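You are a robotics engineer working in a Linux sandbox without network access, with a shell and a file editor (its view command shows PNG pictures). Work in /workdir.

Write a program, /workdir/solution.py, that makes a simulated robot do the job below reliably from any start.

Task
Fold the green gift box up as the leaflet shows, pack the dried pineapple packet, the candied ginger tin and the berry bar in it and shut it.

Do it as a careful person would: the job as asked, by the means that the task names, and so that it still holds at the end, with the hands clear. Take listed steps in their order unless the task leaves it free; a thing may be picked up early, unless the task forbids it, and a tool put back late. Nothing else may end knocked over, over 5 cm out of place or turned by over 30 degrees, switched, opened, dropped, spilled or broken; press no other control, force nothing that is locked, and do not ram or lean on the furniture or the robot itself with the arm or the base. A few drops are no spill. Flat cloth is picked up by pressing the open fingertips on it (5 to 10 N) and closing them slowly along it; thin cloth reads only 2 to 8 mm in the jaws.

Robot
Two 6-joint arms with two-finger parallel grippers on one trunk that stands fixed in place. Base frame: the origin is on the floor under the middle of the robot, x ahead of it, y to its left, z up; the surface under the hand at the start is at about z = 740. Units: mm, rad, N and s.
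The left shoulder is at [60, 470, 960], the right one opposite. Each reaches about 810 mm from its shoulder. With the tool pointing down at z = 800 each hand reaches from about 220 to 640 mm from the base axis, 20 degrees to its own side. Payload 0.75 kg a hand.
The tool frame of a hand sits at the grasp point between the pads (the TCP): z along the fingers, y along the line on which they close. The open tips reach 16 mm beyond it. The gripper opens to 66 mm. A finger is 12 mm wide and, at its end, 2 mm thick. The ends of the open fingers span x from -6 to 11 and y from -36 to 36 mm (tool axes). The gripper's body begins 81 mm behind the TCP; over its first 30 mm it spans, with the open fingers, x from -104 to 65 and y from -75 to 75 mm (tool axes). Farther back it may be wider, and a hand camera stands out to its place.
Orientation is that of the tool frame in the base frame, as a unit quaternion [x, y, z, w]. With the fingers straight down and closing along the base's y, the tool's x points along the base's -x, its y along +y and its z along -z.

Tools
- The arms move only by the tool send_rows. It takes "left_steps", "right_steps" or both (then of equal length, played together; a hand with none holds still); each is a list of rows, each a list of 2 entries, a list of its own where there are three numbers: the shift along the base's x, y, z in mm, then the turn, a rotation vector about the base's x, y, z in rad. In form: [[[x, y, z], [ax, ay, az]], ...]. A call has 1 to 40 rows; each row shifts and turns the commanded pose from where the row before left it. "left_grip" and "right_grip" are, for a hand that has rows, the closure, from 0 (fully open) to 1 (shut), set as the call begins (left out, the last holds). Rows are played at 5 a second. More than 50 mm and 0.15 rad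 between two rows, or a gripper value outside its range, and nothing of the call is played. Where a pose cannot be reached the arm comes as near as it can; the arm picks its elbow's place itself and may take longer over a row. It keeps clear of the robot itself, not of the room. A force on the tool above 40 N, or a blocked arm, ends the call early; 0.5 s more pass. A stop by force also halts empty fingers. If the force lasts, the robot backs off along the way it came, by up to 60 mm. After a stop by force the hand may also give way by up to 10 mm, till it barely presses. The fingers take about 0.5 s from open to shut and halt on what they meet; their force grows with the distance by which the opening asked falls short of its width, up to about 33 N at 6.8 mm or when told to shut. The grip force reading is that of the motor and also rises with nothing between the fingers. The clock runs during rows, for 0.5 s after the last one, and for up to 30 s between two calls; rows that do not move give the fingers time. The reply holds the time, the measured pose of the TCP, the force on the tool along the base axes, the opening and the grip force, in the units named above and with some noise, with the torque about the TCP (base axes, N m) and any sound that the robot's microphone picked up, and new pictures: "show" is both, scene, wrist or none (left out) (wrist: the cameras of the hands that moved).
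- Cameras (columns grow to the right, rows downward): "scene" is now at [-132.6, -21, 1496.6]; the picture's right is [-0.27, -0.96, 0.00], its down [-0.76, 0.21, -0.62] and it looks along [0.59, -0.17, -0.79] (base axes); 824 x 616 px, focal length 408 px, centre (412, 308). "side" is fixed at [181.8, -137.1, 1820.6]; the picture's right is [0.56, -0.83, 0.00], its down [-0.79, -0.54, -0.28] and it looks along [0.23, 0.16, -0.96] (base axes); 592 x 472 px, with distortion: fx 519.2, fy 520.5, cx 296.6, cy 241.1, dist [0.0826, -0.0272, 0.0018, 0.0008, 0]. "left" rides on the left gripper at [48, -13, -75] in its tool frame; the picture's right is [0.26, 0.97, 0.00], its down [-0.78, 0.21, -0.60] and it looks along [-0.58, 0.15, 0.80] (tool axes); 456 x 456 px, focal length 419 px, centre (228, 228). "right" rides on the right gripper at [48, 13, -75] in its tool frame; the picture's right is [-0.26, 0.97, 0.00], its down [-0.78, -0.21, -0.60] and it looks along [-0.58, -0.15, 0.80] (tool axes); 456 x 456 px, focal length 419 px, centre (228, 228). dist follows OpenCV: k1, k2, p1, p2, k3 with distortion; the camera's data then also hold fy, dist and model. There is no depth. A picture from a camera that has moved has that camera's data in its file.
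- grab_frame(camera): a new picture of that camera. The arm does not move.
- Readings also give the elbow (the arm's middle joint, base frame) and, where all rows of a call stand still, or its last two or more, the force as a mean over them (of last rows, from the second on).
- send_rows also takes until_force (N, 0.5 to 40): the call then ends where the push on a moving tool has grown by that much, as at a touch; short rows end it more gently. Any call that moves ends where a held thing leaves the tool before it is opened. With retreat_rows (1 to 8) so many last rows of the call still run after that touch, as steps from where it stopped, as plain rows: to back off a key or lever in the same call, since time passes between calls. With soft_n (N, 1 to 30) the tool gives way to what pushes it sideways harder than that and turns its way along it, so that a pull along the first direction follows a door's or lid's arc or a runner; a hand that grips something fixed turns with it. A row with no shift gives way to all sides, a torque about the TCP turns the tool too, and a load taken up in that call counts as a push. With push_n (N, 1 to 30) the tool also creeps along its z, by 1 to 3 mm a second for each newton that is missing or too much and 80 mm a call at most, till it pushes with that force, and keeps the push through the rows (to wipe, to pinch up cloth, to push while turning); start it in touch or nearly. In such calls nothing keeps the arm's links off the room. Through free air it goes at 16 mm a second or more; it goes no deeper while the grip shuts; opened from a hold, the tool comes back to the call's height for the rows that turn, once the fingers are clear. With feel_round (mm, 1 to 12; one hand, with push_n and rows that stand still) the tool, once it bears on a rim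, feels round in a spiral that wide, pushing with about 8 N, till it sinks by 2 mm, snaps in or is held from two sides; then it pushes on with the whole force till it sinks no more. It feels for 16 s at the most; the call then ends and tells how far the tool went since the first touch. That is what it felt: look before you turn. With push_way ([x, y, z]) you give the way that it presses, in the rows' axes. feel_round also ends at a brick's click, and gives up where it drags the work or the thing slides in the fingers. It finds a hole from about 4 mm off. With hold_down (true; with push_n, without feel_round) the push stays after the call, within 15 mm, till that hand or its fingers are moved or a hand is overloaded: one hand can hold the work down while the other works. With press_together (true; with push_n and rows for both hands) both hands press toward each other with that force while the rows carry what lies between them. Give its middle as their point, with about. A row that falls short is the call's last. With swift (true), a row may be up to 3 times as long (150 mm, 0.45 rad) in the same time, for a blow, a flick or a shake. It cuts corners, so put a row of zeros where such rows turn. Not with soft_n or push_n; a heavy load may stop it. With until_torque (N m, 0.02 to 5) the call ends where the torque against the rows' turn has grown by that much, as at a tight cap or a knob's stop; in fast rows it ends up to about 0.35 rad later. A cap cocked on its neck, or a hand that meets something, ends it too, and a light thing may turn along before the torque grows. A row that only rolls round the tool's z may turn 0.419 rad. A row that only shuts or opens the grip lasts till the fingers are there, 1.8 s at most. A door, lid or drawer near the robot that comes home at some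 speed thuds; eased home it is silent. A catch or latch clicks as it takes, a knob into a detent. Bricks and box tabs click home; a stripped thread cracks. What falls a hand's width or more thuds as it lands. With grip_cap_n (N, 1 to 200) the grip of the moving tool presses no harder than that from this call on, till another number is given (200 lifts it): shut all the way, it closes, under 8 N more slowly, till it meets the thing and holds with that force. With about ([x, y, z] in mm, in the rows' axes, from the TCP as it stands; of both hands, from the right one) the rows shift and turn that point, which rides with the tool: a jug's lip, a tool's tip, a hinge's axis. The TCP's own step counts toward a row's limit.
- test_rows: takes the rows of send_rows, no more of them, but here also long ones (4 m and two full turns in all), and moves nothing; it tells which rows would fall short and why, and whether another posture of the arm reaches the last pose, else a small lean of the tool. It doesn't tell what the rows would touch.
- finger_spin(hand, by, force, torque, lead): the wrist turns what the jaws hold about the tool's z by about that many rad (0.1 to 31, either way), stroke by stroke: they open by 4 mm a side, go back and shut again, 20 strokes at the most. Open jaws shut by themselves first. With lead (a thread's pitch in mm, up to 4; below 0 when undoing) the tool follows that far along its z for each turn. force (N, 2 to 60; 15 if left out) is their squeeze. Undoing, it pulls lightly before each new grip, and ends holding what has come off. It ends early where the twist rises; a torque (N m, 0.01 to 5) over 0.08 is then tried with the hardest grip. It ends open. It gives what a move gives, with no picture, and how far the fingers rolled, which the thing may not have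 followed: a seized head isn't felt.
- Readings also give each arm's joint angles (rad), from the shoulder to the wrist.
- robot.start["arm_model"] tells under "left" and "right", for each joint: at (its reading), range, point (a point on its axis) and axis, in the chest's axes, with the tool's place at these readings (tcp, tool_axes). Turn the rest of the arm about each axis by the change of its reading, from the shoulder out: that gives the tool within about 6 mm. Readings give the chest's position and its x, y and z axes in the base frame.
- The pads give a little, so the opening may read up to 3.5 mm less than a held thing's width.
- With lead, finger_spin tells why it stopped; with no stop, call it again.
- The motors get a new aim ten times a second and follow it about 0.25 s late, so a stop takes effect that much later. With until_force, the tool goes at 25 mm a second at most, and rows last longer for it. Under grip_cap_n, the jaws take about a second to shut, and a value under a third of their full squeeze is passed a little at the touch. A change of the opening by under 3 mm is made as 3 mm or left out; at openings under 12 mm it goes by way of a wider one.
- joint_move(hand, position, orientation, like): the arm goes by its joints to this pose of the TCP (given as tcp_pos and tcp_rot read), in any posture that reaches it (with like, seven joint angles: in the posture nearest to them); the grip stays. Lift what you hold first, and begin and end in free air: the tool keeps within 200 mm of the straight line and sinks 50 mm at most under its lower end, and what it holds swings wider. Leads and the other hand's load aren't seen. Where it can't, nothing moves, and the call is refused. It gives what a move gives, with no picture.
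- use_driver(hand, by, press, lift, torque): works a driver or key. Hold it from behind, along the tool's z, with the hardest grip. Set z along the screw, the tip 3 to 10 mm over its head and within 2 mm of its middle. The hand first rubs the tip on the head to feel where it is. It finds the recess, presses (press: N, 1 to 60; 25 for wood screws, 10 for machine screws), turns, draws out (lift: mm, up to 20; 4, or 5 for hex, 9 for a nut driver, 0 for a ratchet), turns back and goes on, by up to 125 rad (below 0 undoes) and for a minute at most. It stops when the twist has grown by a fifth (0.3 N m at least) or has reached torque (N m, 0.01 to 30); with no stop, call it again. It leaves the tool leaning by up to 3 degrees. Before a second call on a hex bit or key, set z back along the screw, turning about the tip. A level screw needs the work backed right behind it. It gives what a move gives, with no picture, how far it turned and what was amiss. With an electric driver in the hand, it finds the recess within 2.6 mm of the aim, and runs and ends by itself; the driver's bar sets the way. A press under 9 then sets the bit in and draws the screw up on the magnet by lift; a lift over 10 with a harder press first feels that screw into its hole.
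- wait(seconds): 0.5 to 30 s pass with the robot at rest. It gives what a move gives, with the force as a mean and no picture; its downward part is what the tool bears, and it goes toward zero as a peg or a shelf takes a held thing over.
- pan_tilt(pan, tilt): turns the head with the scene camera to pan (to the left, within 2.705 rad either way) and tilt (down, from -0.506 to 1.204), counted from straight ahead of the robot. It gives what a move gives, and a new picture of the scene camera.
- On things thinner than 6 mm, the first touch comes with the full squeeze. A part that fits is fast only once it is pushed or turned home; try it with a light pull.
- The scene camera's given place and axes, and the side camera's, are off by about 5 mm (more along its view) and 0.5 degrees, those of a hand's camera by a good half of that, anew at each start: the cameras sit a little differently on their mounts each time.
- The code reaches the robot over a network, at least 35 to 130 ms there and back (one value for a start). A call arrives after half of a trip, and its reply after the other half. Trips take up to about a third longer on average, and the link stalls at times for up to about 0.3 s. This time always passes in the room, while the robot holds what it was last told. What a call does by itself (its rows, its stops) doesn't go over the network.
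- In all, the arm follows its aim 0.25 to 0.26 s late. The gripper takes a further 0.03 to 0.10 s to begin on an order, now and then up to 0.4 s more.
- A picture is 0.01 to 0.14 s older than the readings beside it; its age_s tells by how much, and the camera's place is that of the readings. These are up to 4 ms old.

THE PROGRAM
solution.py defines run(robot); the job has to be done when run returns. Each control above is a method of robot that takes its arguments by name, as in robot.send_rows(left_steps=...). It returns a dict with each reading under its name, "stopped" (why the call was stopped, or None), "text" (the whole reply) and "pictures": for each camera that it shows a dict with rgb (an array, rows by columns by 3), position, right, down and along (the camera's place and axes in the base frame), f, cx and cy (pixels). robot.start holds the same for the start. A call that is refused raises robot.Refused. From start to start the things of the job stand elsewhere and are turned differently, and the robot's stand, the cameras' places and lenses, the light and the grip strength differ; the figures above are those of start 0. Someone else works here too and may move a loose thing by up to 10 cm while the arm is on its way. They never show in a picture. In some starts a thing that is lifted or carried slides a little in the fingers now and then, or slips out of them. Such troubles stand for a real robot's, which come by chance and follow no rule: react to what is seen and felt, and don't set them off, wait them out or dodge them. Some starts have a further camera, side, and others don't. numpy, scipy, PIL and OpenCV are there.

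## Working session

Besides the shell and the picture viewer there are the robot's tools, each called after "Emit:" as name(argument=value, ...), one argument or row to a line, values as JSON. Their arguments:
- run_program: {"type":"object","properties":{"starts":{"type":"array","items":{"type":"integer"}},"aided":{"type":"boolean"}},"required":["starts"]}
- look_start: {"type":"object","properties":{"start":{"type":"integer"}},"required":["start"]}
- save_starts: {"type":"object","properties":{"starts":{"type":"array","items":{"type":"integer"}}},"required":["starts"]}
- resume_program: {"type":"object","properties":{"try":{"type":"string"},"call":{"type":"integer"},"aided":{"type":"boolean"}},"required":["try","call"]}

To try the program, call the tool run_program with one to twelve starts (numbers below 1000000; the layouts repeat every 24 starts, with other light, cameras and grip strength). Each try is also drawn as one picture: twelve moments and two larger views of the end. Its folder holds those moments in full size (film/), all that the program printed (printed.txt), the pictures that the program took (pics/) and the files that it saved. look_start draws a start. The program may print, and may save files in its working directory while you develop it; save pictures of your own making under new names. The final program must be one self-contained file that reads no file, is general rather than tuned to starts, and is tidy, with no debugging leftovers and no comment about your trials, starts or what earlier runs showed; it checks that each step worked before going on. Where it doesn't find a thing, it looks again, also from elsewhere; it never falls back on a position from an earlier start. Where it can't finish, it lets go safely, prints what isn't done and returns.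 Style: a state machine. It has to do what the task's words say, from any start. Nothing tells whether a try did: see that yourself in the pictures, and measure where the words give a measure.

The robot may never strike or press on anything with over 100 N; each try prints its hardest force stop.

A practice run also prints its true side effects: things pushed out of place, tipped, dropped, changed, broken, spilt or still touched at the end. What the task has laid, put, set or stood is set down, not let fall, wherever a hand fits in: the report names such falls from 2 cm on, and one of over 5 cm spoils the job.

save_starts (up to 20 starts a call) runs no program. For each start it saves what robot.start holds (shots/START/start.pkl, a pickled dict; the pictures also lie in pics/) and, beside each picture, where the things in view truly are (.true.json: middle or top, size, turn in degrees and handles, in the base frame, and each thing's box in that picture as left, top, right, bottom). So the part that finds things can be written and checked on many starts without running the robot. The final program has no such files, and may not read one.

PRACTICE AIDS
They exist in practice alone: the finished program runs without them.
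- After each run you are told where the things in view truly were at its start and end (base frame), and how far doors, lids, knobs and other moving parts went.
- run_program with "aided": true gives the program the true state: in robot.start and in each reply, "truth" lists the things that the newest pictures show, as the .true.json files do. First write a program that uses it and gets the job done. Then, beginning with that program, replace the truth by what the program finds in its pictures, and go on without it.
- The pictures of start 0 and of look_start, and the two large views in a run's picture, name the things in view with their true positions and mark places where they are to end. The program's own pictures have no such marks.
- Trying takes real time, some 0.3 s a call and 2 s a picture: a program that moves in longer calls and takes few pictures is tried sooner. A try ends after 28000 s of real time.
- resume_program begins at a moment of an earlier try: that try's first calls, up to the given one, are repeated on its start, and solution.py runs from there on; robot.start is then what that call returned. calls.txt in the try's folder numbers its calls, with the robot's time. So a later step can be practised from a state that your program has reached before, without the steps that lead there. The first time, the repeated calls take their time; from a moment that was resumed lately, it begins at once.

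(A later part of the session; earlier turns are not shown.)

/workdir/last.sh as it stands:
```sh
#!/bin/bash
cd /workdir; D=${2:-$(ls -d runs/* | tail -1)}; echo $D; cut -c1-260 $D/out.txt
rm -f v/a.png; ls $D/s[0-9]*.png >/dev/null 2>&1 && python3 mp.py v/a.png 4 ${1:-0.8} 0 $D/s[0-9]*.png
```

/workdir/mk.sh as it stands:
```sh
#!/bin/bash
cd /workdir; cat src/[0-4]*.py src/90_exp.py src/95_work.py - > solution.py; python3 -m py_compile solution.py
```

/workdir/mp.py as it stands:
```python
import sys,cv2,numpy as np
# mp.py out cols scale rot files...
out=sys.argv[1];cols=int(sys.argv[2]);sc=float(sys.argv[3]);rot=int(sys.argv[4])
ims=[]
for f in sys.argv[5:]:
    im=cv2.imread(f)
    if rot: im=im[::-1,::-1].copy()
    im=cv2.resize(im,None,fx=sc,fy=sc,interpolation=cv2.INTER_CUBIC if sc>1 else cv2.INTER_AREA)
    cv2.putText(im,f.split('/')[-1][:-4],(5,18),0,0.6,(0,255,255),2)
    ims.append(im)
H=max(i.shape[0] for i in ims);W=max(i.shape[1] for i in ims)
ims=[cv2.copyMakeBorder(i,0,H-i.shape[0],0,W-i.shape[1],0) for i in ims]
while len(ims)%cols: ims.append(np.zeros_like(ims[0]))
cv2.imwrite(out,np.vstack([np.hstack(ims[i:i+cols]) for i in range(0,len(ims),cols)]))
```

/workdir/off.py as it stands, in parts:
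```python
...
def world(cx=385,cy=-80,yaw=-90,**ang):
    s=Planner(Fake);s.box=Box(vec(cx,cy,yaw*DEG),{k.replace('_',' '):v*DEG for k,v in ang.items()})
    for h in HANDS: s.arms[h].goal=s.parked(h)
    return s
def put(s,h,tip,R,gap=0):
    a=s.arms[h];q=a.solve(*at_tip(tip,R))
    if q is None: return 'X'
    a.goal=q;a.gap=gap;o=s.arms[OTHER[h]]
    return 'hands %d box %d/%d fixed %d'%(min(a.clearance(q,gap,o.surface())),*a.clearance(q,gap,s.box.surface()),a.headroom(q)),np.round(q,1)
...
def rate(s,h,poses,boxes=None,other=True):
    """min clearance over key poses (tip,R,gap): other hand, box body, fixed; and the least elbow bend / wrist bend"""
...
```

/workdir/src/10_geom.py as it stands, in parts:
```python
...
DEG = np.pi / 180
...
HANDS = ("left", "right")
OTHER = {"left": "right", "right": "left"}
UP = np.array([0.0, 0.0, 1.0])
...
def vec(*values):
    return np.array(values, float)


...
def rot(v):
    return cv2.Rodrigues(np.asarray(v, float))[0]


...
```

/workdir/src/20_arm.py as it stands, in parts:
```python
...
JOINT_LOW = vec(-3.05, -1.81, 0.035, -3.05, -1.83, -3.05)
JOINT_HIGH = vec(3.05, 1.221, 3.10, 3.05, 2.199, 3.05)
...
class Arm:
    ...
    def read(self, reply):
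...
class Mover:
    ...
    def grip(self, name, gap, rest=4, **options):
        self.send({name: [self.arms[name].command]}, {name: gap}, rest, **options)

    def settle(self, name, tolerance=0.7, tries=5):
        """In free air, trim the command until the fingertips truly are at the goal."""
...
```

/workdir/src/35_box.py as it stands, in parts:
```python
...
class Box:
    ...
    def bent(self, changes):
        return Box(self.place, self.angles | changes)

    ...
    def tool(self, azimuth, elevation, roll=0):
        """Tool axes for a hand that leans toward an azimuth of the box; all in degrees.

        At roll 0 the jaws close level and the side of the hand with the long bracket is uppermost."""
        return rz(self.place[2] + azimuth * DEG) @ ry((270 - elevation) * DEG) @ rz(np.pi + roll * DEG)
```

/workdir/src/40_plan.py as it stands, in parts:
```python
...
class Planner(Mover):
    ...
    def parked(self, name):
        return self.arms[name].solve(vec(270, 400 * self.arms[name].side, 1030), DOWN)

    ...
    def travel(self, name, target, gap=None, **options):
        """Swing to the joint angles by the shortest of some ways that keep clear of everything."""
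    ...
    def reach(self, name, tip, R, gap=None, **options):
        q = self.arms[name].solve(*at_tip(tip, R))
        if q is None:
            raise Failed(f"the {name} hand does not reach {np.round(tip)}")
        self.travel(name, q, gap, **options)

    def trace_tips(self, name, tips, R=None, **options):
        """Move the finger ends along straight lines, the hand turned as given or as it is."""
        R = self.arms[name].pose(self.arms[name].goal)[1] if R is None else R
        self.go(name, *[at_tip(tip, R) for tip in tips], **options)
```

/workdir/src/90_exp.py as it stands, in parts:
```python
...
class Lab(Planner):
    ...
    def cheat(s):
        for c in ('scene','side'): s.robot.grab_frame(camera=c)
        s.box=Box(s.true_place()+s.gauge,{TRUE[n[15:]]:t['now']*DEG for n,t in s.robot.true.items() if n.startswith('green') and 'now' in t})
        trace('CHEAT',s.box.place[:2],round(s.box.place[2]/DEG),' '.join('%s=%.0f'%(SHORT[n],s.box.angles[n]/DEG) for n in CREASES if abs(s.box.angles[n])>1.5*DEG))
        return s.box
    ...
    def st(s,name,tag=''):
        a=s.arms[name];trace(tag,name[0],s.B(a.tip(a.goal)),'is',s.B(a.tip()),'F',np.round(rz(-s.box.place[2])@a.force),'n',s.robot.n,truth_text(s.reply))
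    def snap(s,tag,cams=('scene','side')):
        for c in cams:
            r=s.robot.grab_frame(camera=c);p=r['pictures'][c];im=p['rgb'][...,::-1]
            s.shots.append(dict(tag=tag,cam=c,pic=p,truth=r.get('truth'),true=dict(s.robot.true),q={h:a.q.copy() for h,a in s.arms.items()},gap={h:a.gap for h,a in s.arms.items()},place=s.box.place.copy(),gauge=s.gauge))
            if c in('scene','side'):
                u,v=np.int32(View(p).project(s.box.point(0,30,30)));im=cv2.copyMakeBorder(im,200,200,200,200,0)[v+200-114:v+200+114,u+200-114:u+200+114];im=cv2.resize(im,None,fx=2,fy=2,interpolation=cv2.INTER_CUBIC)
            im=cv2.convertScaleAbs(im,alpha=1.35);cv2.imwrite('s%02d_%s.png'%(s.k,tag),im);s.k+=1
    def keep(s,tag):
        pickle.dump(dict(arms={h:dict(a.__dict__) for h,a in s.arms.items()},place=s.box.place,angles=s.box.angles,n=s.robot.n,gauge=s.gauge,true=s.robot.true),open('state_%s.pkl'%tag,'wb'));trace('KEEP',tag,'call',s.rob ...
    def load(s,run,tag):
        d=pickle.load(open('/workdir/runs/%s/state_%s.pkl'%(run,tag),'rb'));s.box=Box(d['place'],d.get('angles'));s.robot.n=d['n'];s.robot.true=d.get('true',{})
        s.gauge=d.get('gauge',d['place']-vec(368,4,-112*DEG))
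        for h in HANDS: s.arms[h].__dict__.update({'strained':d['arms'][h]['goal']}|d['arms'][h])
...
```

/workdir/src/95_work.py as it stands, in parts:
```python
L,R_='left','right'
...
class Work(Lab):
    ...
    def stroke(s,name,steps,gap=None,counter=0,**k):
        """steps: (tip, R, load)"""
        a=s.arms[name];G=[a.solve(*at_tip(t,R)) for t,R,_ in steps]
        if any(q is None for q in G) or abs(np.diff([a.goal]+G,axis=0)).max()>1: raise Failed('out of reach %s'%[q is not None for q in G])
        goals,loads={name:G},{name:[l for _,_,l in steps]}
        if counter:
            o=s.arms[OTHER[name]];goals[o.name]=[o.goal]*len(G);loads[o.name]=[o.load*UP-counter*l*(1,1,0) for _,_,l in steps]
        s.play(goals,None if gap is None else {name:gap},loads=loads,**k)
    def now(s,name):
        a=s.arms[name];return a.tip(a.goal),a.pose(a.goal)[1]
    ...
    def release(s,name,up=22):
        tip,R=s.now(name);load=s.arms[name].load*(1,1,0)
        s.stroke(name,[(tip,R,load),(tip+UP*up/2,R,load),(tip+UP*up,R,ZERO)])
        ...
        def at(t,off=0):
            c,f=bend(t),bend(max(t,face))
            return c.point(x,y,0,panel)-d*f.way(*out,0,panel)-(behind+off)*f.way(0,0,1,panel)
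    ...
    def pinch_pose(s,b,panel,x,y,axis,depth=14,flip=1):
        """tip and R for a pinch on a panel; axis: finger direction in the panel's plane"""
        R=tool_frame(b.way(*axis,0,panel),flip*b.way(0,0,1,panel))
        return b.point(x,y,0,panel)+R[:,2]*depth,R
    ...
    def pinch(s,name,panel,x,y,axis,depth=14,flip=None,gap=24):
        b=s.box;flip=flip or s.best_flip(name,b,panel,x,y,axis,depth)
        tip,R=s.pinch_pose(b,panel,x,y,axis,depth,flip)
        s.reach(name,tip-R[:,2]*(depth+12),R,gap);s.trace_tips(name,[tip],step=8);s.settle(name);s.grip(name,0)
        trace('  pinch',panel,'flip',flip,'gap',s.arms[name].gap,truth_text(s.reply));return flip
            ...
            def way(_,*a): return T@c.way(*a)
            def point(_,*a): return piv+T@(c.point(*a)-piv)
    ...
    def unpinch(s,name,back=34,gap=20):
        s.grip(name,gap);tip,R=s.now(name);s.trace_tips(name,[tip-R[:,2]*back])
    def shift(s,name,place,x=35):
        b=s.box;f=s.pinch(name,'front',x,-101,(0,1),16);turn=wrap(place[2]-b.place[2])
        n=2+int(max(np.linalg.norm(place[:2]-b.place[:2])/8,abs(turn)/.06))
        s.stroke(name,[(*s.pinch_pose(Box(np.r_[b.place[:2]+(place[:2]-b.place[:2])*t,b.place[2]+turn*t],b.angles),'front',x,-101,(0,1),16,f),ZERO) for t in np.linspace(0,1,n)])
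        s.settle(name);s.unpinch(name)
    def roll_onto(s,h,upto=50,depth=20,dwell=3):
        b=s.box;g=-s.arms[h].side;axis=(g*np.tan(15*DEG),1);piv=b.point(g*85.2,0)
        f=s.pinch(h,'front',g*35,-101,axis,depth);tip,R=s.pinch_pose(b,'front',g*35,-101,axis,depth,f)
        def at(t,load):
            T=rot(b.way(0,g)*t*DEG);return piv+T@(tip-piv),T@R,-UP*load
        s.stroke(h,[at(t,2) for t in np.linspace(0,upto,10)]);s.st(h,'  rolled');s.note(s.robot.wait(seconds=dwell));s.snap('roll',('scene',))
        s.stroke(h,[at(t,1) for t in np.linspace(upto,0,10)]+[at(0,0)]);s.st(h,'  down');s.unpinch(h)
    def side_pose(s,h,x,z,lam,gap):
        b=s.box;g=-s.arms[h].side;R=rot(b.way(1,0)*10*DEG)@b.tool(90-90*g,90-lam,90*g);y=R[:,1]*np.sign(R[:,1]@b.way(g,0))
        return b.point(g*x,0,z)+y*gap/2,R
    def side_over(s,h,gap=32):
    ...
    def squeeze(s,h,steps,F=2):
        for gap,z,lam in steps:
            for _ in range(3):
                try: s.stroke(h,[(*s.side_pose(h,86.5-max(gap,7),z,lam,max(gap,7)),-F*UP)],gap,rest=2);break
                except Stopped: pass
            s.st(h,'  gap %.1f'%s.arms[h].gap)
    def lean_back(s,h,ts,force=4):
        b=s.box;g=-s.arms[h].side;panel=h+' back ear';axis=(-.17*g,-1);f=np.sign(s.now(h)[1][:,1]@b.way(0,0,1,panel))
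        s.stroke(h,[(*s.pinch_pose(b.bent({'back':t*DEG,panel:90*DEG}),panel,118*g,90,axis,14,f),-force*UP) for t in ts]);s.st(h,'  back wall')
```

Emit:
resume_program(
  try="049_start12",
  call=214,
  aided=true,
)

```text
start 12: the program ran to its end; ended at 538 s after 15 calls; force stops 0; side effects: giftbox right inner is still touched; giftbox left inner is still touched; picture: runs/057_start12/film.png
truly, at the start (base frame, mm): green gift box middle [368.0, 4.0, 741.0], turned -112.0 degrees; dried pineapple packet middle [271.0, 241.0, 753.0], turned 171.0 degrees; green gift box inside top [371.0, 3.0, 742.0], turned -112.0 degrees; candied ginger tin middle [461.0, 250.0, 753.0], turned 5.0 degrees; berry bar middle [565.0, 259.0, 750.0], turned 122.0 degrees; lamp post middle [531.0, 348.0, 835.0], turned -90.0 degrees; lamp post middle [531.0, 402.0, 835.0], turned -90.0 degrees; green gift box right outer wall middle [326.0, -99.0, 741.0], turned to -0.0 degrees (shut 90.0, open 0.0); kale marker middle [415.0, 375.0, 775.0], turned -90.0 degrees; basil marker middle [465.0, 375.0, 775.0], turned -90.0 degrees; green gift box right wall top middle [316.0, -124.0, 741.0], turned to -0.0 degrees (shut 90.0, open 0.0); green gift box back wall middle [438.0, -24.0, 741.0], turned to -0.0 degrees (shut 90.0, open 0.0); green gift box right back ear middle [398.0, -121.0, 741.0], turned to 0.0 degrees (shut 90.0, open 0.0); green gift box front wall middle [297.0, 32.0, 741.0], turned to 0.0 degrees (shut 90.0, open 0.0); green gift box right front ear middle [259.0, -66.0, 741.0], turned to -0.0 degrees (shut 90.0, open 0.0); chard marker middle [365.0, 375.0, 775.0], turned -90.0 degrees
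truly, at the end (base frame, mm): green gift box middle [378.0, -47.0, 741.0], turned -89.0 degrees; dried pineapple packet middle [271.0, 241.0, 753.0], turned 171.0 degrees; green gift box inside top [382.0, -47.0, 742.0], turned -89.0 degrees; candied ginger tin middle [461.0, 250.0, 753.0], turned 5.0 degrees; berry bar middle [565.0, 259.0, 750.0], turned 122.0 degrees; green gift box right outer wall middle [380.0, -133.0, 766.0], turned to 89.2 degrees (shut 90.0, open 0.0); green gift box right inner wall middle [380.0, -123.0, 770.0], turned to 107.1 degrees (shut 90.0, open 0.0); green gift box left inner wall middle [375.0, 118.0, 741.0], turned to 0.7 degrees (shut 90.0, open 0.0); green gift box right wall top middle [380.0, -131.0, 792.0], turned to 59.2 degrees (shut 90.0, open 0.0); green gift box right back ear middle [412.0, -130.0, 767.0], turned to 89.3 degrees (shut 90.0, open 0.0); green gift box left wall top middle [375.0, 91.0, 741.0], turned to -0.6 degrees (shut 90.0, open 0.0); green gift box right front ear middle [348.0, -131.0, 767.0], turned to 89.3 degrees (shut 90.0, open 0.0); green gift box left outer wall middle [376.0, 64.0, 741.0], turned to -0.0 degrees (shut 90.0, open 0.0); green gift box left front ear middle [344.0, 36.0, 767.0], turned to 89.2 degrees (shut 90.0, open 0.0); green gift box left back ear middle [409.0, 37.0, 767.0], turned to 89.7 degrees (shut 90.0, open 0.0); green gift box back wall middle [433.0, -46.0, 766.0], turned to 82.0 degrees (shut 90.0, open 0.0)
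truly, parts that move: green gift box right outer wall turns from 90 (shut) to 0 (open) degrees: -0 at the start, -0 to 90.5 on the way, 89.2 at the end; green gift box right wall top turns from 90 (shut) to 0 (open) degrees: -0 at the start, -0 to 71.3 on the way, 59.2 at the end; green gift box back wall turns from 90 (shut) to 0 (open) degrees: -0 at the start, -0 to 82 on the way, 82 at the end; green gift box right back ear turns from 90 (shut) to 0 (open) degrees: 0 at the start, 0 to 94.9 on the way, 89.3 at the end; green gift box front wall turns from 90 (shut) to 0 (open) degrees: 0 at the start, 0 to 83 on the way, 82.7 at the end; green gift box right front ear turns from 90 (shut) to 0 (open) degrees: -0 at the start, -0 to 90 on the way, 89.3 at the end; green gift box left inner wall turns from 90 (shut) to 0 (open) degrees: 0.4 at the start, 0.4 to 0.9 on the way, 0.7 at the end; green gift box left wall top turns from 90 (shut) to 0 (open) degrees: -0.4 at the start, -0.6 to 0.2 on the way, -0.6 at the end
```

```bash
cd /workdir; ./last.sh
```

```text
runs/057_start12
  up r [99.7  1.2 71.1] is [99.   1.7 73.4] F [ 2. -2.  0.] n 216 lBE=90 lFE=89 rBE=89 rFE=89 rI=6 rO=89 rT=6 rW=63 ~377,-48,741/-89/0
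  over r [75.   1.2 49.3] is [76.1  1.6 48.7] F [ 1. -2.  3.] n 217 B=79 lBE=90 lFE=89 rBE=95 rFE=90 rI=14 rO=90 rT=71 ~378,-48,741/-89/0
  down r [71.9  0.3 26.8] is [73.7  0.3 24.9] F [ 2. -1.  3.] n 218 F=83 lBE=90 lFE=89 rBE=94 rFE=90 rI=74 rO=90 rT=66 ~378,-48,741/-89/0
  gap 25.6 r [74.   0.1 24.1] is [75.3  0.7 23.1] F [ 2. -1.  2.] n 219 F=83 lBE=90 lFE=89 rBE=89 rFE=90 rI=83 rO=88 rT=66 ~378,-48,741/-89/0
  gap 16.8 r [77.5  0.1 23.4] is [78.   1.  22.4] F [ 1. -1.  3.] n 220 F=83 lBE=90 lFE=89 rBE=90 rFE=90 rI=96 rO=89 rT=64 ~378,-48,741/-89/0
  gap 10.4 r [80.5  0.  23.6] is [81.1  1.6 22.4] F [ 1. -1.  2.] n 221 F=83 lBE=90 lFE=89 rBE=89 rFE=90 rI=108 rO=89 rT=64 ~378,-47,741/-89/0
  gap 9.0 r [82.5 -0.  24.8] is [82.1  1.1 23.5] F [ 0. -0.  0.] n 222 F=83 lBE=90 lFE=89 rBE=90 rFE=90 rI=113 rO=90 rT=63 ~378,-47,742/-89/0
KEEP in call 222
grip 5.6 16.6 r [82.5 -0.  24.8] is [83.   1.1 23.4] F [ 1. -1. -0.] n 223 F=83 lBE=90 lFE=89 rBE=90 rFE=90 rI=117 rO=90 rT=63 ~378,-47,742/-89/0
slide 5.6 r [83.  -0.  19.7] is [82.9  1.3 22.3] F [-0. -2. 14.] n 224 F=83 lBE=90 lFE=89 rBE=90 rFE=90 rI=117 rO=90 rT=63 ~378,-47,741/-89/0
slide 5.6 r [83.  -0.  15.8] is [82.9  1.5 22.2] F [ 2. -3. 18.] n 225 F=83 lBE=90 lFE=89 rBE=90 rFE=90 rI=117 rO=90 rT=63 ~378,-47,741/-89/0
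slide 5.6 r [83.  -0.  11.7] is [82.8  1.7 22.1] F [ 6. -7. 22.] n 226 F=83 lBE=90 lFE=89 rBE=90 rFE=90 rI=116 rO=90 rT=64 ~378,-47,741/-89/0
slide 6.0 r [83.  -0.   7.8] is [82.5  3.5 17.3] F [ 5. -5. 21.] n 227 B=82 lBE=90 lFE=89 rBE=90 rFE=90 rI=115 rO=90 rT=65 ~378,-47,741/-89/0
slide 5.6 r [83.  -0.   4.8] is [82.5  4.1 14.9] F [ 5. -5. 22.] n 228 B=82 lBE=90 lFE=89 rBE=90 rFE=90 rI=114 rO=90 rT=66 ~378,-47,741/-89/0
KEEP squeezed call 228
open r [83.  -0.   4.8] is [82.4  3.9 14.9] F [-2.  1.  1.] n 229 B=82 lBE=90 lFE=89 rBE=89 rFE=89 rI=107 rO=89 rT=59 ~378,-47,741/-89/0
```

```bash
cd /workdir; python3 - <<'E'
s=open('src/95_work.py').read()
s=s.replace("""s.stroke(h,[at(t,1) for t in np.linspace(upto,0,10)]+[at(0,0)]);s.st(h,'  down');s.unpinch(h)""",
"""s.stroke(h,[at(t,2) for t in np.linspace(upto,0,10)]+[(*s.pinch_pose(b.bent({'front':t*DEG}),'front',g*35,-101,axis,depth,f),-3*UP) for t in (89,91,93)]);s.st(h,'  down');s.unpinch(h)""")
s=s.replace(";s.snap('roll',('scene',))","")
s+='''    def side(s,h,first):
        o=OTHER[h];g=-s.arms[h].side;s.travel(o,s.parked(o));s.roll_onto(h);b=s.cheat();s.travel(h,s.parked(h))
        if first: s.pinch(o,o+' back ear',-118*g,90,(.17*g,-1),14);s.lean_back(o,(81,81),4)
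        else:
            tip,R=s.side_pose(o,82.6-10,30,0,20);s.reach(o,tip-R[:,2]*35,R,24);s.trace_tips(o,[tip]);s.settle(o);s.grip(o,0);s.stroke(o,[(tip,R,-UP*4)]);s.st(o,'  holds %.1f'%s.arms[o].gap)
        s.side_over(h);s.keep(h+'over')
        if first: s.squeeze(h,((25,24,3),(18,23,2),(12,23,2),(8,23,2)));s.lean_back(o,(86,91,91))
        else:
            s.unpinch(o,50,24);s.travel(o,s.parked(o));s.squeeze(h,((25,22,0),(18,20,-6),(12,20,-6),(8,21,-6),(8,22,0)))
        s.grip(h,0,rest=6,grip_cap_n=11);s.st(h,'grip %.1f %.1f'%(s.arms[h].gap,s.reply[h+'_finger_force']))
        s.stroke(h,[(*s.side_pose(h,79.5,z,2*first,7),-F*UP) for z,F in ((22,6),(21,12),(18,14),(15,14),(12,14))],rest=3);s.st(h,'slide %.1f'%s.arms[h].gap)
        s.grip(h,24,grip_cap_n=200);s.st(h,'open');tip,R=s.now(h);s.trace_tips(h,[tip-R[:,2]*60])
        if first: s.unpinch(o,50);s.travel(o,s.parked(o))
        b=s.cheat();R=rot(b.way(1,0)*10*DEG)@b.tool(90-90*g,90,0);tip=b.point(g*82,0,51.5);s.reach(h,tip+UP*15,R,0);s.settle(h)
        s.stroke(h,[(tip,R,-UP*F) for F in (0,4,8,12,14)],rest=3);s.st(h,'press');s.release(h)
'''
open('src/95_work.py','w').write(s)
E
./mk.sh <<'E'
def exp(s):
    s.load('048_start12','ears');b=s.box
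    s.side(R_,True);s.cheat();s.keep('right');s.side(L,False)
    for h in HANDS: s.travel(h,s.parked(h))
    s.cheat();s.snap('a');s.keep('tray')
E
```

```text
(no output)
```

Emit:
resume_program(
  try="048_start12",
  call=197,
  aided=true,
)

```text
start 12: the program ran to its end; ended at 545 s after 36 calls; force stops 0; side effects: giftbox left back ear is still touched; picture: runs/058_start12/film.png
truly, at the start (base frame, mm): green gift box middle [368.0, 4.0, 741.0], turned -112.0 degrees; dried pineapple packet middle [271.0, 241.0, 753.0], turned 171.0 degrees; green gift box inside top [371.0, 3.0, 742.0], turned -112.0 degrees; candied ginger tin middle [461.0, 250.0, 753.0], turned 5.0 degrees; berry bar middle [565.0, 259.0, 750.0], turned 122.0 degrees; lamp post middle [531.0, 348.0, 835.0], turned -90.0 degrees; lamp post middle [531.0, 402.0, 835.0], turned -90.0 degrees; green gift box right outer wall middle [326.0, -99.0, 741.0], turned to -0.0 degrees (shut 90.0, open 0.0); kale marker middle [415.0, 375.0, 775.0], turned -90.0 degrees; basil marker middle [465.0, 375.0, 775.0], turned -90.0 degrees; green gift box right wall top middle [316.0, -124.0, 741.0], turned to -0.0 degrees (shut 90.0, open 0.0); green gift box back wall middle [438.0, -24.0, 741.0], turned to -0.0 degrees (shut 90.0, open 0.0); green gift box right back ear middle [398.0, -121.0, 741.0], turned to 0.0 degrees (shut 90.0, open 0.0); green gift box front wall middle [297.0, 32.0, 741.0], turned to 0.0 degrees (shut 90.0, open 0.0); green gift box right front ear middle [259.0, -66.0, 741.0], turned to -0.0 degrees (shut 90.0, open 0.0); chard marker middle [365.0, 375.0, 775.0], turned -90.0 degrees
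truly, at the end (base frame, mm): green gift box middle [375.0, -51.0, 741.0], turned -88.0 degrees; dried pineapple packet middle [271.0, 241.0, 753.0], turned 171.0 degrees; green gift box inside top [379.0, -51.0, 742.0], turned -88.0 degrees; candied ginger tin middle [461.0, 250.0, 753.0], turned 5.0 degrees; berry bar middle [565.0, 259.0, 750.0], turned 122.0 degrees; green gift box right outer wall middle [378.0, -137.0, 766.0], turned to 89.5 degrees (shut 90.0, open 0.0); green gift box right inner wall middle [378.0, -132.0, 768.0], turned to 98.0 degrees (shut 90.0, open 0.0); green gift box right wall top middle [378.0, -135.0, 792.0], turned to 81.1 degrees (shut 90.0, open 0.0); green gift box right front ear middle [348.0, -136.0, 765.0], turned to 89.4 degrees (shut 90.0, open 0.0); green gift box left front ear middle [341.0, 32.0, 765.0], turned to 89.1 degrees (shut 90.0, open 0.0); green gift box left outer wall middle [370.0, 60.0, 741.0], turned to 0.5 degrees (shut 90.0, open 0.0); green gift box left wall top middle [369.0, 87.0, 742.0], turned to -0.5 degrees (shut 90.0, open 0.0); green gift box left lid wing middle [472.0, 49.0, 797.0], turned to -1.3 degrees (shut 90.0, open 0.0); green gift box back wall middle [425.0, -49.0, 766.0], turned to 90.7 degrees (shut 90.0, open 0.0); green gift box left inner wall middle [368.0, 114.0, 742.0], turned to 0.5 degrees (shut 90.0, open 0.0); green gift box front wall middle [323.0, -53.0, 766.0], turned to 87.2 degrees (shut 90.0, open 0.0)
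truly, parts that move: green gift box right outer wall turns from 90 (shut) to 0 (open) degrees: -0 at the start, -0 to 90.3 on the way, 89.5 at the end; green gift box right wall top turns from 90 (shut) to 0 (open) degrees: -0 at the start, -0.5 to 85.7 on the way, 81.1 at the end; green gift box back wall turns from 90 (shut) to 0 (open) degrees: -0 at the start, -0 to 91 on the way, 90.7 at the end; green gift box right back ear turns from 90 (shut) to 0 (open) degrees: 0 at the start, 0 to 90 on the way, 89.4 at the end; green gift box front wall turns from 90 (shut) to 0 (open) degrees: 0 at the start, 0 to 92.1 on the way, 87.2 at the end; green gift box right front ear turns from 90 (shut) to 0 (open) degrees: -0 at the start, -0 to 89.7 on the way, 89.4 at the end; green gift box right inner wall turns from 90 (shut) to 0 (open) degrees: 0.5 at the start, 0.5 to 113.5 on the way, 98 at the end; green gift box left front ear turns from 90 (shut) to 0 (open) degrees: 89.3 at the start, 89.1 to 89.3 on the way, 89.1 at the end
```

```bash
cd /workdir; ./last.sh | sed -E 's/ [lr][BF]E=(8[6-9]|9[0-4])//g; s/ rW=6.//'
```

```text
runs/058_start12
  pinch front flip -1 gap 1.2 B=81 F=88 Lid=-84 ~374,-49,741/-89/0
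  rolled r [ 80.  -51.9  55.2] is [ 80.9 -54.2  54.8] F [-1.  2. -1.] n 207 B=80 F=87 Lid=-84 rO=49 ~372,-78,805/-87/49
  down r [ 40.2 -49.   31.8] is [ 41.  -50.1  32.3] F [ 4. -2.  6.] n 209 B=80 F=92 Lid=-84 rO=24 ~374,-50,741/-89/0
CHEAT [379.77 -39.79] -89 F=88 B=80 Lid=-84 rO=24
  pinch left back ear flip -1 gap 0.8 B=80 F=88 Lid=-84 ~374,-51,741/-89/0
  back wall l [-83.   22.4  31.1] is [-82.3  23.2  30.5] F [5. 3. 0.] n 219 B=81 F=88 Lid=-84 ~374,-51,741/-89/0
  up r [99.7  1.2 71.1] is [99.1  0.1 70.4] F [ 3. -2.  2.] n 221 B=81 rI=5 rO=87 rT=6 ~377,-46,741/-90/0
  over r [75.   1.2 49.3] is [76.2 -0.9 47.1] F [ 1. -3.  4.] n 222 B=81 rI=24 rO=90 rT=66 ~375,-46,741/-90/0
  down r [71.9  0.3 26.8] is [74.7 -3.1 24. ] F [ 1. -2.  2.] n 223 B=82 F=88 rI=80 rO=90 rT=66 ~375,-48,742/-89/1
KEEP rightover call 223
  gap 25.6 r [74.   0.1 24.1] is [75.1 -2.8 22.4] F [ 2. -2.  2.] n 224 B=81 F=88 rI=84 rO=88 rT=65 ~375,-50,741/-89/0
  gap 17.6 r [77.5  0.1 23.4] is [78.3 -2.  21.8] F [ 1. -2.  1.] n 225 B=81 F=88 rI=92 rO=89 rT=68 ~375,-50,741/-88/0
  gap 12.0 r [80.5  0.  23.5] is [81.6 -1.7 21.3] F [-3.  2. -2.] n 226 B=81 F=88 rI=101 rO=89 rT=69 ~375,-50,741/-88/0
  gap 6.4 r [82.5  0.  23.6] is [83.9 -1.5 21.4] F [-4.  2. -1.] n 227 B=81 rI=114 rO=90 rT=68 ~376,-50,741/-88/0
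  back wall l [-83.   17.5  25.8] is [-83.2  16.8  25.5] F [5. 3. 1.] n 228 B=91 rI=111 rO=90 rT=66 ~375,-51,741/-88/0
grip 5.8 12.8 r [82.5  0.  23.6] is [84.6 -2.  21.9] F [-0.  1.  0.] n 229 B=91 rI=113 rO=90 rT=67 ~375,-51,741/-88/0
slide 6.0 r [83.   0.  12.6] is [84.6 -2.6 12. ] F [-2.  2. 16.] n 230 B=91 rI=95 rO=90 rT=86 ~375,-51,741/-88/0
   TEXT 231 right hand out of reach, approached as far as the arm can: row 1 (row 1: the arm can't take that pose from this posture; short by 0.0 mm and 0.052 rad)
FAIL Stopped('a move fell short: out of reach') [('exp', 1052), ('side', 1046), ('grip', 378), ('send', 372)]
```

```bash
cd /workdir; python3 - <<'E'
exec(open('off.py').read())
d=pickle.load(open('runs/058_start12/shots.pkl','rb'))
for e in d['log'][-5:]:
    c,q,F,T,l,g=e['right'];print(c,q,np.round((c-q)/DEG,1),F)
print(JOINT_LOW,JOINT_HIGH)
E
cat runs/058_start12/printed.txt | head; python3 -c "
import pickle;d=pickle.load(open('/workdir/shots/12/start.pkl','rb'));print([j['range'] for j in d['arm_model']['right']['joints']] if 'joints' in d['arm_model']['right'] else d['arm_model']['right'])"
```

```text
[ 0.86  0.53  1.77 -0.17  0.67  0.95] [ 0.86  0.57  1.76 -0.16  0.68  0.95] [-0.1 -2.   0.5 -0.3 -0.5  0.2] [ 2.3  3.9 -0.9]
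[ 0.86  0.53  1.77 -0.17  0.67  0.95] [ 0.86  0.57  1.76 -0.16  0.68  0.95] [-0.  -1.9  0.3 -0.4 -0.3  0.4] [ 3.1  2.4 -0.9]
[ 0.86  0.53  1.77 -0.17  0.67  0.95] [ 0.86  0.57  1.76 -0.16  0.68  0.95] [-0.  -1.9  0.3 -0.3 -0.4  0.4] [0.6 0.3 0.4]
[ 0.86  0.6   1.78 -0.16  0.65  0.96] [ 0.86  0.59  1.77 -0.17  0.65  0.96] [-0.2  0.9  0.8  0.4  0.1  0.2] [ 1.6  2.1 16. ]
[ 0.86  0.6   1.78 -0.16  0.65  0.96] [ 0.86  0.59  1.77 -0.17  0.65  0.95] [-0.2  0.9  0.9  0.2  0.   0.7] [ 0.5  0.6 -0.6]
[-3.05 -1.81  0.04 -3.05 -1.83 -3.05] [3.05 1.22 3.1  3.05 2.2  3.05]
{'at': [0.97494, 0.63024, 0.0, 0.76096, 0.00035, 1.76784, 0.9704], 'range': [[-3.05433, 3.05433], [-1.81514, 1.22173], [0.0, 0.0], [0.03491, 3.10669], [-3.05433, 3.05433], [-1.8326, 2.19911], [-3.05433, 3.05433]], 'point': [[60.0, -470.0, -48.1], [60.0, -470.0, 0.0], [60.0, -470.0, 0.0], [186.2, -283.8, 207.3], [296.7, -120.9, 243.0], [351.9, -39.5, 260.8], [350.8, -41.0, 156.1]], 'axis': [[0.0, 0.0, 1.0], [-0.8277, 0.5612, 0.0], [0.0, 0.0, 0.0], [-0.8277, 0.5612, 0.0], [0.5522, 0.8144, 0.1785], [-0.8277, 0.5611, 0.0003], [-0.0101, -0.0145, -0.9998]], 'slides': [False, False, False, False, False, False, False], 'tcp': [349.9, -42.4, 61.1], 'tool_axes': [[-0.9999, -0.0038, 0.0094], [-0.004, 0.9999, -0.0144], [-0.0093, -0.0145, -0.9999]]}
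```

```bash
cd /workdir; python3 - <<'E'
s=open('src/95_work.py').read()
s=s.replace("R=rot(b.way(1,0)*10*DEG)@b.tool(90-90*g,90-lam,90*g);y=","R=rot(b.way(1,0)*20*DEG)@b.tool(90-90*g,90-lam,90*g);y=")
s=s.replace("panel=h+' back ear';axis=(-.17*g,-1);f=np.sign","panel=h+' back ear';axis=(.15*g,-1);f=np.sign")
s=s.replace("s.pinch_pose(b.bent({'back':t*DEG,panel:90*DEG}),panel,118*g,90,axis,14,f),-force*UP) for t in ts]","s.pinch_pose(b.bent({'back':t*DEG,panel:90*DEG}),panel,108*g,96,axis,16,f),-force*UP) for t in ts]")
s=s.replace("s.pinch(o,o+' back ear',-118*g,90,(.17*g,-1),14)","s.pinch(o,o+' back ear',-108*g,96,(-.15*g,-1),16)")
open('src/95_work.py','w').write(s)
E
cat > t2.py <<'E'
exec(open('off.py').read())
for cx,cy in ((380,-40),(380,0),(395,-10)):
  s=world(cx,cy,front=88,back=90,lid=-84,right_wing=64,left_front_ear=90,left_back_ear=90,right_front_ear=90,right_back_ear=90);b=s.box
  for h,g in (('right',1),('left',-1)):
    o=OTHER[h]
    for B in (81,91):
      for f in (1,-1):
        tip,R=Work.pinch_pose(s,b.bent({'back':B*DEG}),o+' back ear',-108*g,96,(-.15*g,-1),16,f)
        print(cx,cy,h,B,f,put(s,o,tip,R),rate(s,h,[(*Work.side_pose(s,h,*a),a[-1]) for a in ((79,12,2,7),(79,23,2,24),(56,28,7,32))]))
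E
python3 t2.py
```

```text
380 -40 right 81 1 ('hands 210 box 46/0 fixed 105', array([-0.8,  1.1,  0.6, -0.2,  1.6,  2.4])) [ 27.49  40.18  78.84 102.57  28.15]
380 -40 right 81 -1 ('hands 210 box 31/0 fixed 94', array([-0.8,  1.2,  0.6, -0.2,  1.6, -0.8])) [ 37.46  40.18  78.84 102.57  28.15]
380 -40 right 91 1 ('hands 213 box 58/0 fixed 115', array([-0.9,  1. ,  0.9, -0.1,  1.3,  2.3])) [ 17.29  40.18  78.84 102.57  28.15]
380 -40 right 91 -1 ('hands 213 box 50/0 fixed 112', array([-0.9,  1. ,  0.9, -0.1,  1.3, -0.8])) [ 22.62  40.18  78.84 102.57  28.15]
380 -40 left 81 1 ('hands 16 box 7/0 fixed 94', array([0.7, 0.9, 1.1, 0.2, 1.4, 0.6])) [37.46 40.18 78.84 83.43 38.4 ]
380 -40 left 81 -1 ('hands 16 box 8/0 fixed 105', array([ 0.7,  0.9,  1.2,  0.2,  1.4, -2.5])) [27.49 40.18 78.84 83.43 38.4 ]
380 -40 left 91 1 ('hands 16 box 16/0 fixed 112', array([0.7, 0.8, 1.3, 0.1, 1.1, 0.7])) [22.62 40.18 78.84 83.43 38.4 ]
380 -40 left 91 -1 ('hands 15 box 19/0 fixed 115', array([ 0.8,  0.8,  1.4,  0.1,  1.1, -2.4])) [17.29 40.18 78.84 83.43 38.4 ]
380 0 right 81 1 ('hands 241 box 46/0 fixed 105', array([-0.8,  1. ,  0.9, -0.2,  1.5,  2.4])) [27.49 40.18 78.84 93.61 33.04]
380 0 right 81 -1 ('hands 241 box 31/0 fixed 94', array([-0.7,  1. ,  0.9, -0.2,  1.5, -0.7])) [37.46 40.18 78.84 93.61 33.04]
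380 0 right 91 1 ('hands 236 box 58/0 fixed 115', array([-0.8,  0.8,  1.2, -0.1,  1.2,  2.4])) [17.29 40.18 78.84 93.61 33.04]
380 0 right 91 -1 ('hands 236 box 50/0 fixed 112', array([-0.8,  0.9,  1.1, -0.1,  1.2, -0.8])) [22.62 40.18 78.84 93.61 33.04]
380 0 left 81 1 ('hands 16 box 7/0 fixed 94', array([0.7, 1. , 0.9, 0.2, 1.5, 0.7])) [37.46 40.18 78.84 93.61 33.04]
380 0 left 81 -1 ('hands 16 box 8/0 fixed 105', array([ 0.8,  1. ,  0.9,  0.2,  1.5, -2.4])) [27.49 40.18 78.84 93.61 33.04]
380 0 left 91 1 ('hands 16 box 16/0 fixed 112', array([0.8, 0.9, 1.1, 0.1, 1.2, 0.8])) [22.62 40.18 78.84 93.61 33.04]
380 0 left 91 -1 ('hands 16 box 19/0 fixed 115', array([ 0.8,  0.8,  1.2,  0.1,  1.2, -2.4])) [17.29 40.18 78.84 93.61 33.04]
395 -10 right 81 1 ('hands 234 box 46/0 fixed 105', array([-0.8,  1.1,  0.8, -0.2,  1.6,  2.4])) [27.49 40.18 78.84 93.55 32.44]
395 -10 right 81 -1 ('hands 234 box 31/0 fixed 94', array([-0.7,  1.1,  0.7, -0.2,  1.6, -0.7])) [37.46 40.18 78.84 93.55 32.44]
395 -10 right 91 1 ('hands 229 box 58/0 fixed 115', array([-0.8,  0.9,  1. , -0.1,  1.3,  2.4])) [17.29 40.18 78.84 93.55 32.44]
395 -10 right 91 -1 ('hands 229 box 50/0 fixed 112', array([-0.8,  0.9,  1. , -0.1,  1.3, -0.8])) [22.62 40.18 78.84 93.55 32.44]
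395 -10 left 81 1 ('hands 15 box 7/0 fixed 94', array([0.7, 1. , 0.9, 0.2, 1.5, 0.7])) [37.46 40.18 78.84 88.76 35.01]
395 -10 left 81 -1 ('hands 15 box 8/0 fixed 105', array([ 0.7,  1. ,  0.9,  0.2,  1.5, -2.5])) [27.49 40.18 78.84 88.76 35.01]
395 -10 left 91 1 ('hands 15 box 16/0 fixed 112', array([0.8, 0.9, 1.1, 0.1, 1.2, 0.7])) [22.62 40.18 78.84 88.76 35.01]
395 -10 left 91 -1 ('hands 15 box 19/0 fixed 115', array([ 0.8,  0.9,  1.2,  0.1,  1.2, -2.4])) [17.29 40.18 78.84 88.76 35.01]
```

```bash
cd /workdir; sed -i "s/(-.15\*g,-1),16)/(-.15*g,-1),16,-g)/; s/79.5,z,2\*first/79.5,z,3*first/; s/((25,24,3),(18,23,2),(12,23,2),(8,23,2))/((25,24,4),(18,23,3),(12,23,3),(8,23,3))/" src/95_work.py; ./mk.sh <<'E'
def exp(s):
    s.load('048_start12','ears');b=s.box
    s.side(R_,True);s.cheat();s.keep('right');s.side(L,False)
    for h in HANDS: s.travel(h,s.parked(h))
    s.cheat();s.snap('a');s.keep('tray')
E
```

```text
(no output)
```

Emit:
resume_program(
  try="048_start12",
  call=197,
  aided=true,
)

```text
start 12: the program ran to its end; ended at 503 s after 14 calls; force stops 0; side effects: none; picture: runs/059_start12/film.png
truly, at the start (base frame, mm): green gift box middle [368.0, 4.0, 741.0], turned -112.0 degrees; dried pineapple packet middle [271.0, 241.0, 753.0], turned 171.0 degrees; green gift box inside top [371.0, 3.0, 742.0], turned -112.0 degrees; candied ginger tin middle [461.0, 250.0, 753.0], turned 5.0 degrees; berry bar middle [565.0, 259.0, 750.0], turned 122.0 degrees; lamp post middle [531.0, 348.0, 835.0], turned -90.0 degrees; lamp post middle [531.0, 402.0, 835.0], turned -90.0 degrees; green gift box right outer wall middle [326.0, -99.0, 741.0], turned to -0.0 degrees (shut 90.0, open 0.0); kale marker middle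 [415.0, 375.0, 775.0], turned -90.0 degrees; basil marker middle [465.0, 375.0, 775.0], turned -90.0 degrees; green gift box right wall top middle [316.0, -124.0, 741.0], turned to -0.0 degrees (shut 90.0, open 0.0); green gift box back wall middle [438.0, -24.0, 741.0], turned to -0.0 degrees (shut 90.0, open 0.0); green gift box right back ear middle [398.0, -121.0, 741.0], turned to 0.0 degrees (shut 90.0, open 0.0); green gift box front wall middle [297.0, 32.0, 741.0], turned to 0.0 degrees (shut 90.0, open 0.0); green gift box right front ear middle [259.0, -66.0, 741.0], turned to -0.0 degrees (shut 90.0, open 0.0); chard marker middle [365.0, 375.0, 775.0], turned -90.0 degrees
truly, at the end (base frame, mm): green gift box middle [375.0, -49.0, 741.0], turned -89.0 degrees; dried pineapple packet middle [271.0, 241.0, 753.0], turned 171.0 degrees; green gift box inside top [379.0, -49.0, 742.0], turned -89.0 degrees; candied ginger tin middle [461.0, 250.0, 753.0], turned 5.0 degrees; berry bar middle [565.0, 259.0, 750.0], turned 122.0 degrees; level float middle [275.0, 415.0, 781.0], turned -90.0 degrees; chard marker middle [365.0, 375.0, 775.0], turned -90.0 degrees; filler cap middle [280.0, 340.0, 749.0], turned -90.0 degrees; kale marker middle [415.0, 375.0, 775.0], turned -90.0 degrees; vent cap middle [420.0, -425.0, 750.0], turned -90.0 degrees; basil marker middle [465.0, 375.0, 775.0], turned -90.0 degrees; drying tray middle [322.0, -590.0, 756.0], turned -90.0 degrees; lamp post middle [531.0, 402.0, 835.0], turned -90.0 degrees; lamp post middle [531.0, 348.0, 835.0], turned -90.0 degrees; green gift box right inner wall middle [377.0, -207.0, 773.0], turned to 0.5 degrees (shut 90.0, open 0.0); parts holder middle [450.0, 375.0, 758.0], turned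 -90.0 degrees
truly, parts that move: green gift box right outer wall turns from 90 (shut) to 0 (open) degrees: -0 at the start, -0 to 48.8 on the way, 24.1 at the end; green gift box right wall top turns from 90 (shut) to 0 (open) degrees: -0 at the start, -0.5 to -0 on the way, -0.1 at the end; green gift box back wall turns from 90 (shut) to 0 (open) degrees: -0 at the start, -0 to 80.9 on the way, 79.5 at the end; green gift box right back ear turns from 90 (shut) to 0 (open) degrees: 0 at the start, 0 to 90 on the way, 89.4 at the end; green gift box front wall turns from 90 (shut) to 0 (open) degrees: 0 at the start, 0 to 92.1 on the way, 87.6 at the end; green gift box right front ear turns from 90 (shut) to 0 (open) degrees: -0 at the start, -0 to 89.4 on the way, 88.8 at the end; green gift box right inner wall turns from 90 (shut) to 0 (open) degrees: 0.5 at the start, 0.5 to 0.5 on the way, 0.5 at the end; green gift box left front ear turns from 90 (shut) to 0 (open) degrees: 89.3 at the start, 89.3 to 89.3 on the way, 89.3 at the end
```

```bash
cd /workdir; ./last.sh | sed -E 's/ [lr][BF]E=(8[6-9]|9[0-4])//g; s/ rW=6.//; s/ \[[^]]*\] is//' | tail -n +5
```

```text
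CHEAT [380.77 -38.79] -89 F=88 B=80 Lid=-84 rO=24
FAIL Failed('the left hand does not reach [418.  45. 801.]') [('exp', 1052), ('side', 1037), ('pinch', 986), ('reach', 784)]
```

```bash
cd /workdir; ./mk.sh <<'E'
def exp(s):
    s.load('048_start12','ears');b=s.box;s.shift(R_,vec(378,-15,-90*DEG));s.cheat()
    s.side(R_,True);s.cheat();s.keep('right');s.side(L,False)
    for h in HANDS: s.travel(h,s.parked(h))
    s.cheat();s.snap('a');s.keep('tray')
E
```

```text
(no output)
```

Emit:
resume_program(
  try="048_start12",
  call=197,
  aided=true,
)

```text
start 12: the program ran to its end; ended at 535 s after 32 calls; force stops 0; side effects: giftbox left back ear is still touched; picture: runs/060_start12/film.png
truly, at the start (base frame, mm): green gift box middle [368.0, 4.0, 741.0], turned -112.0 degrees; dried pineapple packet middle [271.0, 241.0, 753.0], turned 171.0 degrees; green gift box inside top [371.0, 3.0, 742.0], turned -112.0 degrees; candied ginger tin middle [461.0, 250.0, 753.0], turned 5.0 degrees; berry bar middle [565.0, 259.0, 750.0], turned 122.0 degrees; lamp post middle [531.0, 348.0, 835.0], turned -90.0 degrees; lamp post middle [531.0, 402.0, 835.0], turned -90.0 degrees; green gift box right outer wall middle [326.0, -99.0, 741.0], turned to -0.0 degrees (shut 90.0, open 0.0); kale marker middle [415.0, 375.0, 775.0], turned -90.0 degrees; basil marker middle [465.0, 375.0, 775.0], turned -90.0 degrees; green gift box right wall top middle [316.0, -124.0, 741.0], turned to -0.0 degrees (shut 90.0, open 0.0); green gift box back wall middle [438.0, -24.0, 741.0], turned to -0.0 degrees (shut 90.0, open 0.0); green gift box right back ear middle [398.0, -121.0, 741.0], turned to 0.0 degrees (shut 90.0, open 0.0); green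 gift box front wall middle [297.0, 32.0, 741.0], turned to 0.0 degrees (shut 90.0, open 0.0); green gift box right front ear middle [259.0, -66.0, 741.0], turned to -0.0 degrees (shut 90.0, open 0.0); chard marker middle [365.0, 375.0, 775.0], turned -90.0 degrees
truly, at the end (base frame, mm): green gift box middle [376.0, -28.0, 741.0], turned -87.0 degrees; dried pineapple packet middle [271.0, 241.0, 753.0], turned 171.0 degrees; green gift box inside top [380.0, -28.0, 742.0], turned -87.0 degrees; candied ginger tin middle [461.0, 250.0, 753.0], turned 5.0 degrees; berry bar middle [565.0, 259.0, 750.0], turned 122.0 degrees; green gift box left back ear middle [405.0, 58.0, 767.0], turned to 87.8 degrees (shut 90.0, open 0.0); green gift box right inner wall middle [383.0, -186.0, 774.0], turned to 0.5 degrees (shut 90.0, open 0.0); green gift box left outer wall middle [371.0, 83.0, 741.0], turned to 0.6 degrees (shut 90.0, open 0.0); green gift box left front ear middle [342.0, 55.0, 765.0], turned to 89.3 degrees (shut 90.0, open 0.0); green gift box right wall top middle [382.0, -161.0, 762.0], turned to -0.2 degrees (shut 90.0, open 0.0); green gift box left wall top middle [370.0, 110.0, 742.0], turned to -0.5 degrees (shut 90.0, open 0.0); green gift box back wall middle [431.0, -25.0, 766.0], turned to 81.5 degrees (shut 90.0, open 0.0); green gift box left inner wall middle [369.0, 137.0, 742.0], turned to 0.5 degrees (shut 90.0, open 0.0); green gift box right outer wall middle [381.0, -136.0, 751.0], turned to 24.2 degrees (shut 90.0, open 0.0); green gift box lid middle [484.0, -23.0, 789.0], turned to -83.5 degrees (shut 90.0, open 0.0); green gift box front wall middle [324.0, -30.0, 766.0], turned to 87.5 degrees (shut 90.0, open 0.0)
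truly, parts that move: green gift box right outer wall turns from 90 (shut) to 0 (open) degrees: -0 at the start, -0 to 49.2 on the way, 24.2 at the end; green gift box right wall top turns from 90 (shut) to 0 (open) degrees: -0 at the start, -0.5 to -0 on the way, -0.2 at the end; green gift box back wall turns from 90 (shut) to 0 (open) degrees: -0 at the start, -0 to 81.5 on the way, 81.5 at the end; green gift box right back ear turns from 90 (shut) to 0 (open) degrees: 0 at the start, 0 to 90 on the way, 89.4 at the end; green gift box front wall turns from 90 (shut) to 0 (open) degrees: 0 at the start, 0 to 92.1 on the way, 87.5 at the end; green gift box right front ear turns from 90 (shut) to 0 (open) degrees: -0 at the start, -0 to 89.4 on the way, 88.8 at the end; green gift box right inner wall turns from 90 (shut) to 0 (open) degrees: 0.5 at the start, 0.5 to 0.5 on the way, 0.5 at the end; green gift box left front ear turns from 90 (shut) to 0 (open) degrees: 89.3 at the start, 89.3 to 89.3 on the way, 89.3 at the end
```

```bash
cd /workdir; ./last.sh | sed -E 's/ [lr][BF]E=(8[6-9]|9[0-4])//g; s/ rW=6.//; s/ \[[^]]*\] is//' | tail -n +7
```

```text
CHEAT [376.77 -14.79] -90 F=88 B=79 Lid=-84 rO=24
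  pinch left back ear flip -1 gap 0.8 B=79 F=88 Lid=-84 ~374,-28,741/-88/0
  back wall l [-82.6  28.6  34. ] F [4. 4. 2.] n 226 B=81 F=88 Lid=-84 ~376,-28,741/-87/0
FAIL Failed('out of reach [True, True, True, True, False, False, False, False, False, False]') [('exp', 1052), ('side', 1040), ('side_over', 1016), ('stroke', 896)]
```

```bash
cd /workdir; sed -i "s/R=rot(b.way(1,0)\*20\*DEG)@b.tool(90-90\*g,90-lam/R=rot(b.way(1,0)*np.interp(lam,(7,25),(20,4))*DEG)@b.tool(90-90*g,90-lam/" src/95_work.py; ./mk.sh <<'E'
def exp(s):
    s.load('048_start12','ears');b=s.box;s.shift(R_,vec(378,-15,-90*DEG));s.cheat()
    s.side(R_,True);s.cheat();s.keep('right');s.side(L,False)
    for h in HANDS: s.travel(h,s.parked(h))
    s.cheat();s.snap('a');s.keep('tray')
E
```

```text
(no output)
```

Emit:
resume_program(
  try="048_start12",
  call=197,
  aided=true,
)

```text
start 12: the program ran to its end; ended at 697 s after 117 calls; force stops 0; side effects: none; picture: runs/061_start12/film.png
truly, at the start (base frame, mm): green gift box middle [368.0, 4.0, 741.0], turned -112.0 degrees; dried pineapple packet middle [271.0, 241.0, 753.0], turned 171.0 degrees; green gift box inside top [371.0, 3.0, 742.0], turned -112.0 degrees; candied ginger tin middle [461.0, 250.0, 753.0], turned 5.0 degrees; berry bar middle [565.0, 259.0, 750.0], turned 122.0 degrees; lamp post middle [531.0, 348.0, 835.0], turned -90.0 degrees; lamp post middle [531.0, 402.0, 835.0], turned -90.0 degrees; green gift box right outer wall middle [326.0, -99.0, 741.0], turned to -0.0 degrees (shut 90.0, open 0.0); kale marker middle [415.0, 375.0, 775.0], turned -90.0 degrees; basil marker middle [465.0, 375.0, 775.0], turned -90.0 degrees; green gift box right wall top middle [316.0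, -124.0, 741.0], turned to -0.0 degrees (shut 90.0, open 0.0); green gift box back wall middle [438.0, -24.0, 741.0], turned to -0.0 degrees (shut 90.0, open 0.0); green gift box right back ear middle [398.0, -121.0, 741.0], turned to 0.0 degrees (shut 90.0, open 0.0); green gift box front wall middle [297.0, 32.0, 741.0], turned to 0.0 degrees (shut 90.0, open 0.0); green gift box right front ear middle [259.0, -66.0, 741.0], turned to -0.0 degrees (shut 90.0, open 0.0); chard marker middle [365.0, 375.0, 775.0], turned -90.0 degrees
truly, at the end (base frame, mm): green gift box middle [374.0, -23.0, 741.0], turned -87.0 degrees; dried pineapple packet middle [271.0, 241.0, 753.0], turned 171.0 degrees; green gift box inside top [378.0, -23.0, 742.0], turned -87.0 degrees; candied ginger tin middle [461.0, 250.0, 753.0], turned 5.0 degrees; berry bar middle [565.0, 259.0, 750.0], turned 122.0 degrees; level float middle [275.0, 415.0, 781.0], turned -90.0 degrees; chard marker middle [365.0, 375.0, 775.0], turned -90.0 degrees; filler cap middle [280.0, 340.0, 749.0], turned -90.0 degrees; kale marker middle [415.0, 375.0, 775.0], turned -90.0 degrees; vent cap middle [420.0, -425.0, 750.0], turned -90.0 degrees; basil marker middle [465.0, 375.0, 775.0], turned -90.0 degrees; lamp post middle [531.0, 402.0, 835.0], turned -90.0 degrees; lamp post middle [531.0, 348.0, 835.0], turned -90.0 degrees; drying tray middle [322.0, -590.0, 756.0], turned -90.0 degrees; parts holder middle [450.0, 375.0, 758.0], turned -90.0 degrees; garden deck middle [295.0, 650.0, 751.0], turned -90.0 degrees
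truly, parts that move: green gift box right outer wall turns from 90 (shut) to 0 (open) degrees: -0 at the start, -0 to 89.8 on the way, 89.5 at the end; green gift box right wall top turns from 90 (shut) to 0 (open) degrees: -0 at the start, -0.5 to 92.9 on the way, 91.5 at the end; green gift box back wall turns from 90 (shut) to 0 (open) degrees: -0 at the start, -0 to 91.7 on the way, 90.4 at the end; green gift box right back ear turns from 90 (shut) to 0 (open) degrees: 0 at the start, 0 to 90.4 on the way, 89.4 at the end; green gift box front wall turns from 90 (shut) to 0 (open) degrees: 0 at the start, 0 to 92.1 on the way, 90.7 at the end; green gift box right front ear turns from 90 (shut) to 0 (open) degrees: -0 at the start, -0 to 89.5 on the way, 89.4 at the end; green gift box right inner wall turns from 90 (shut) to 0 (open) degrees: 0.5 at the start, 0.5 to 108 on the way, 87.6 at the end; green gift box left front ear turns from 90 (shut) to 0 (open) degrees: 89.3 at the start, 88.6 to 89.5 on the way, 89.4 at the end
```

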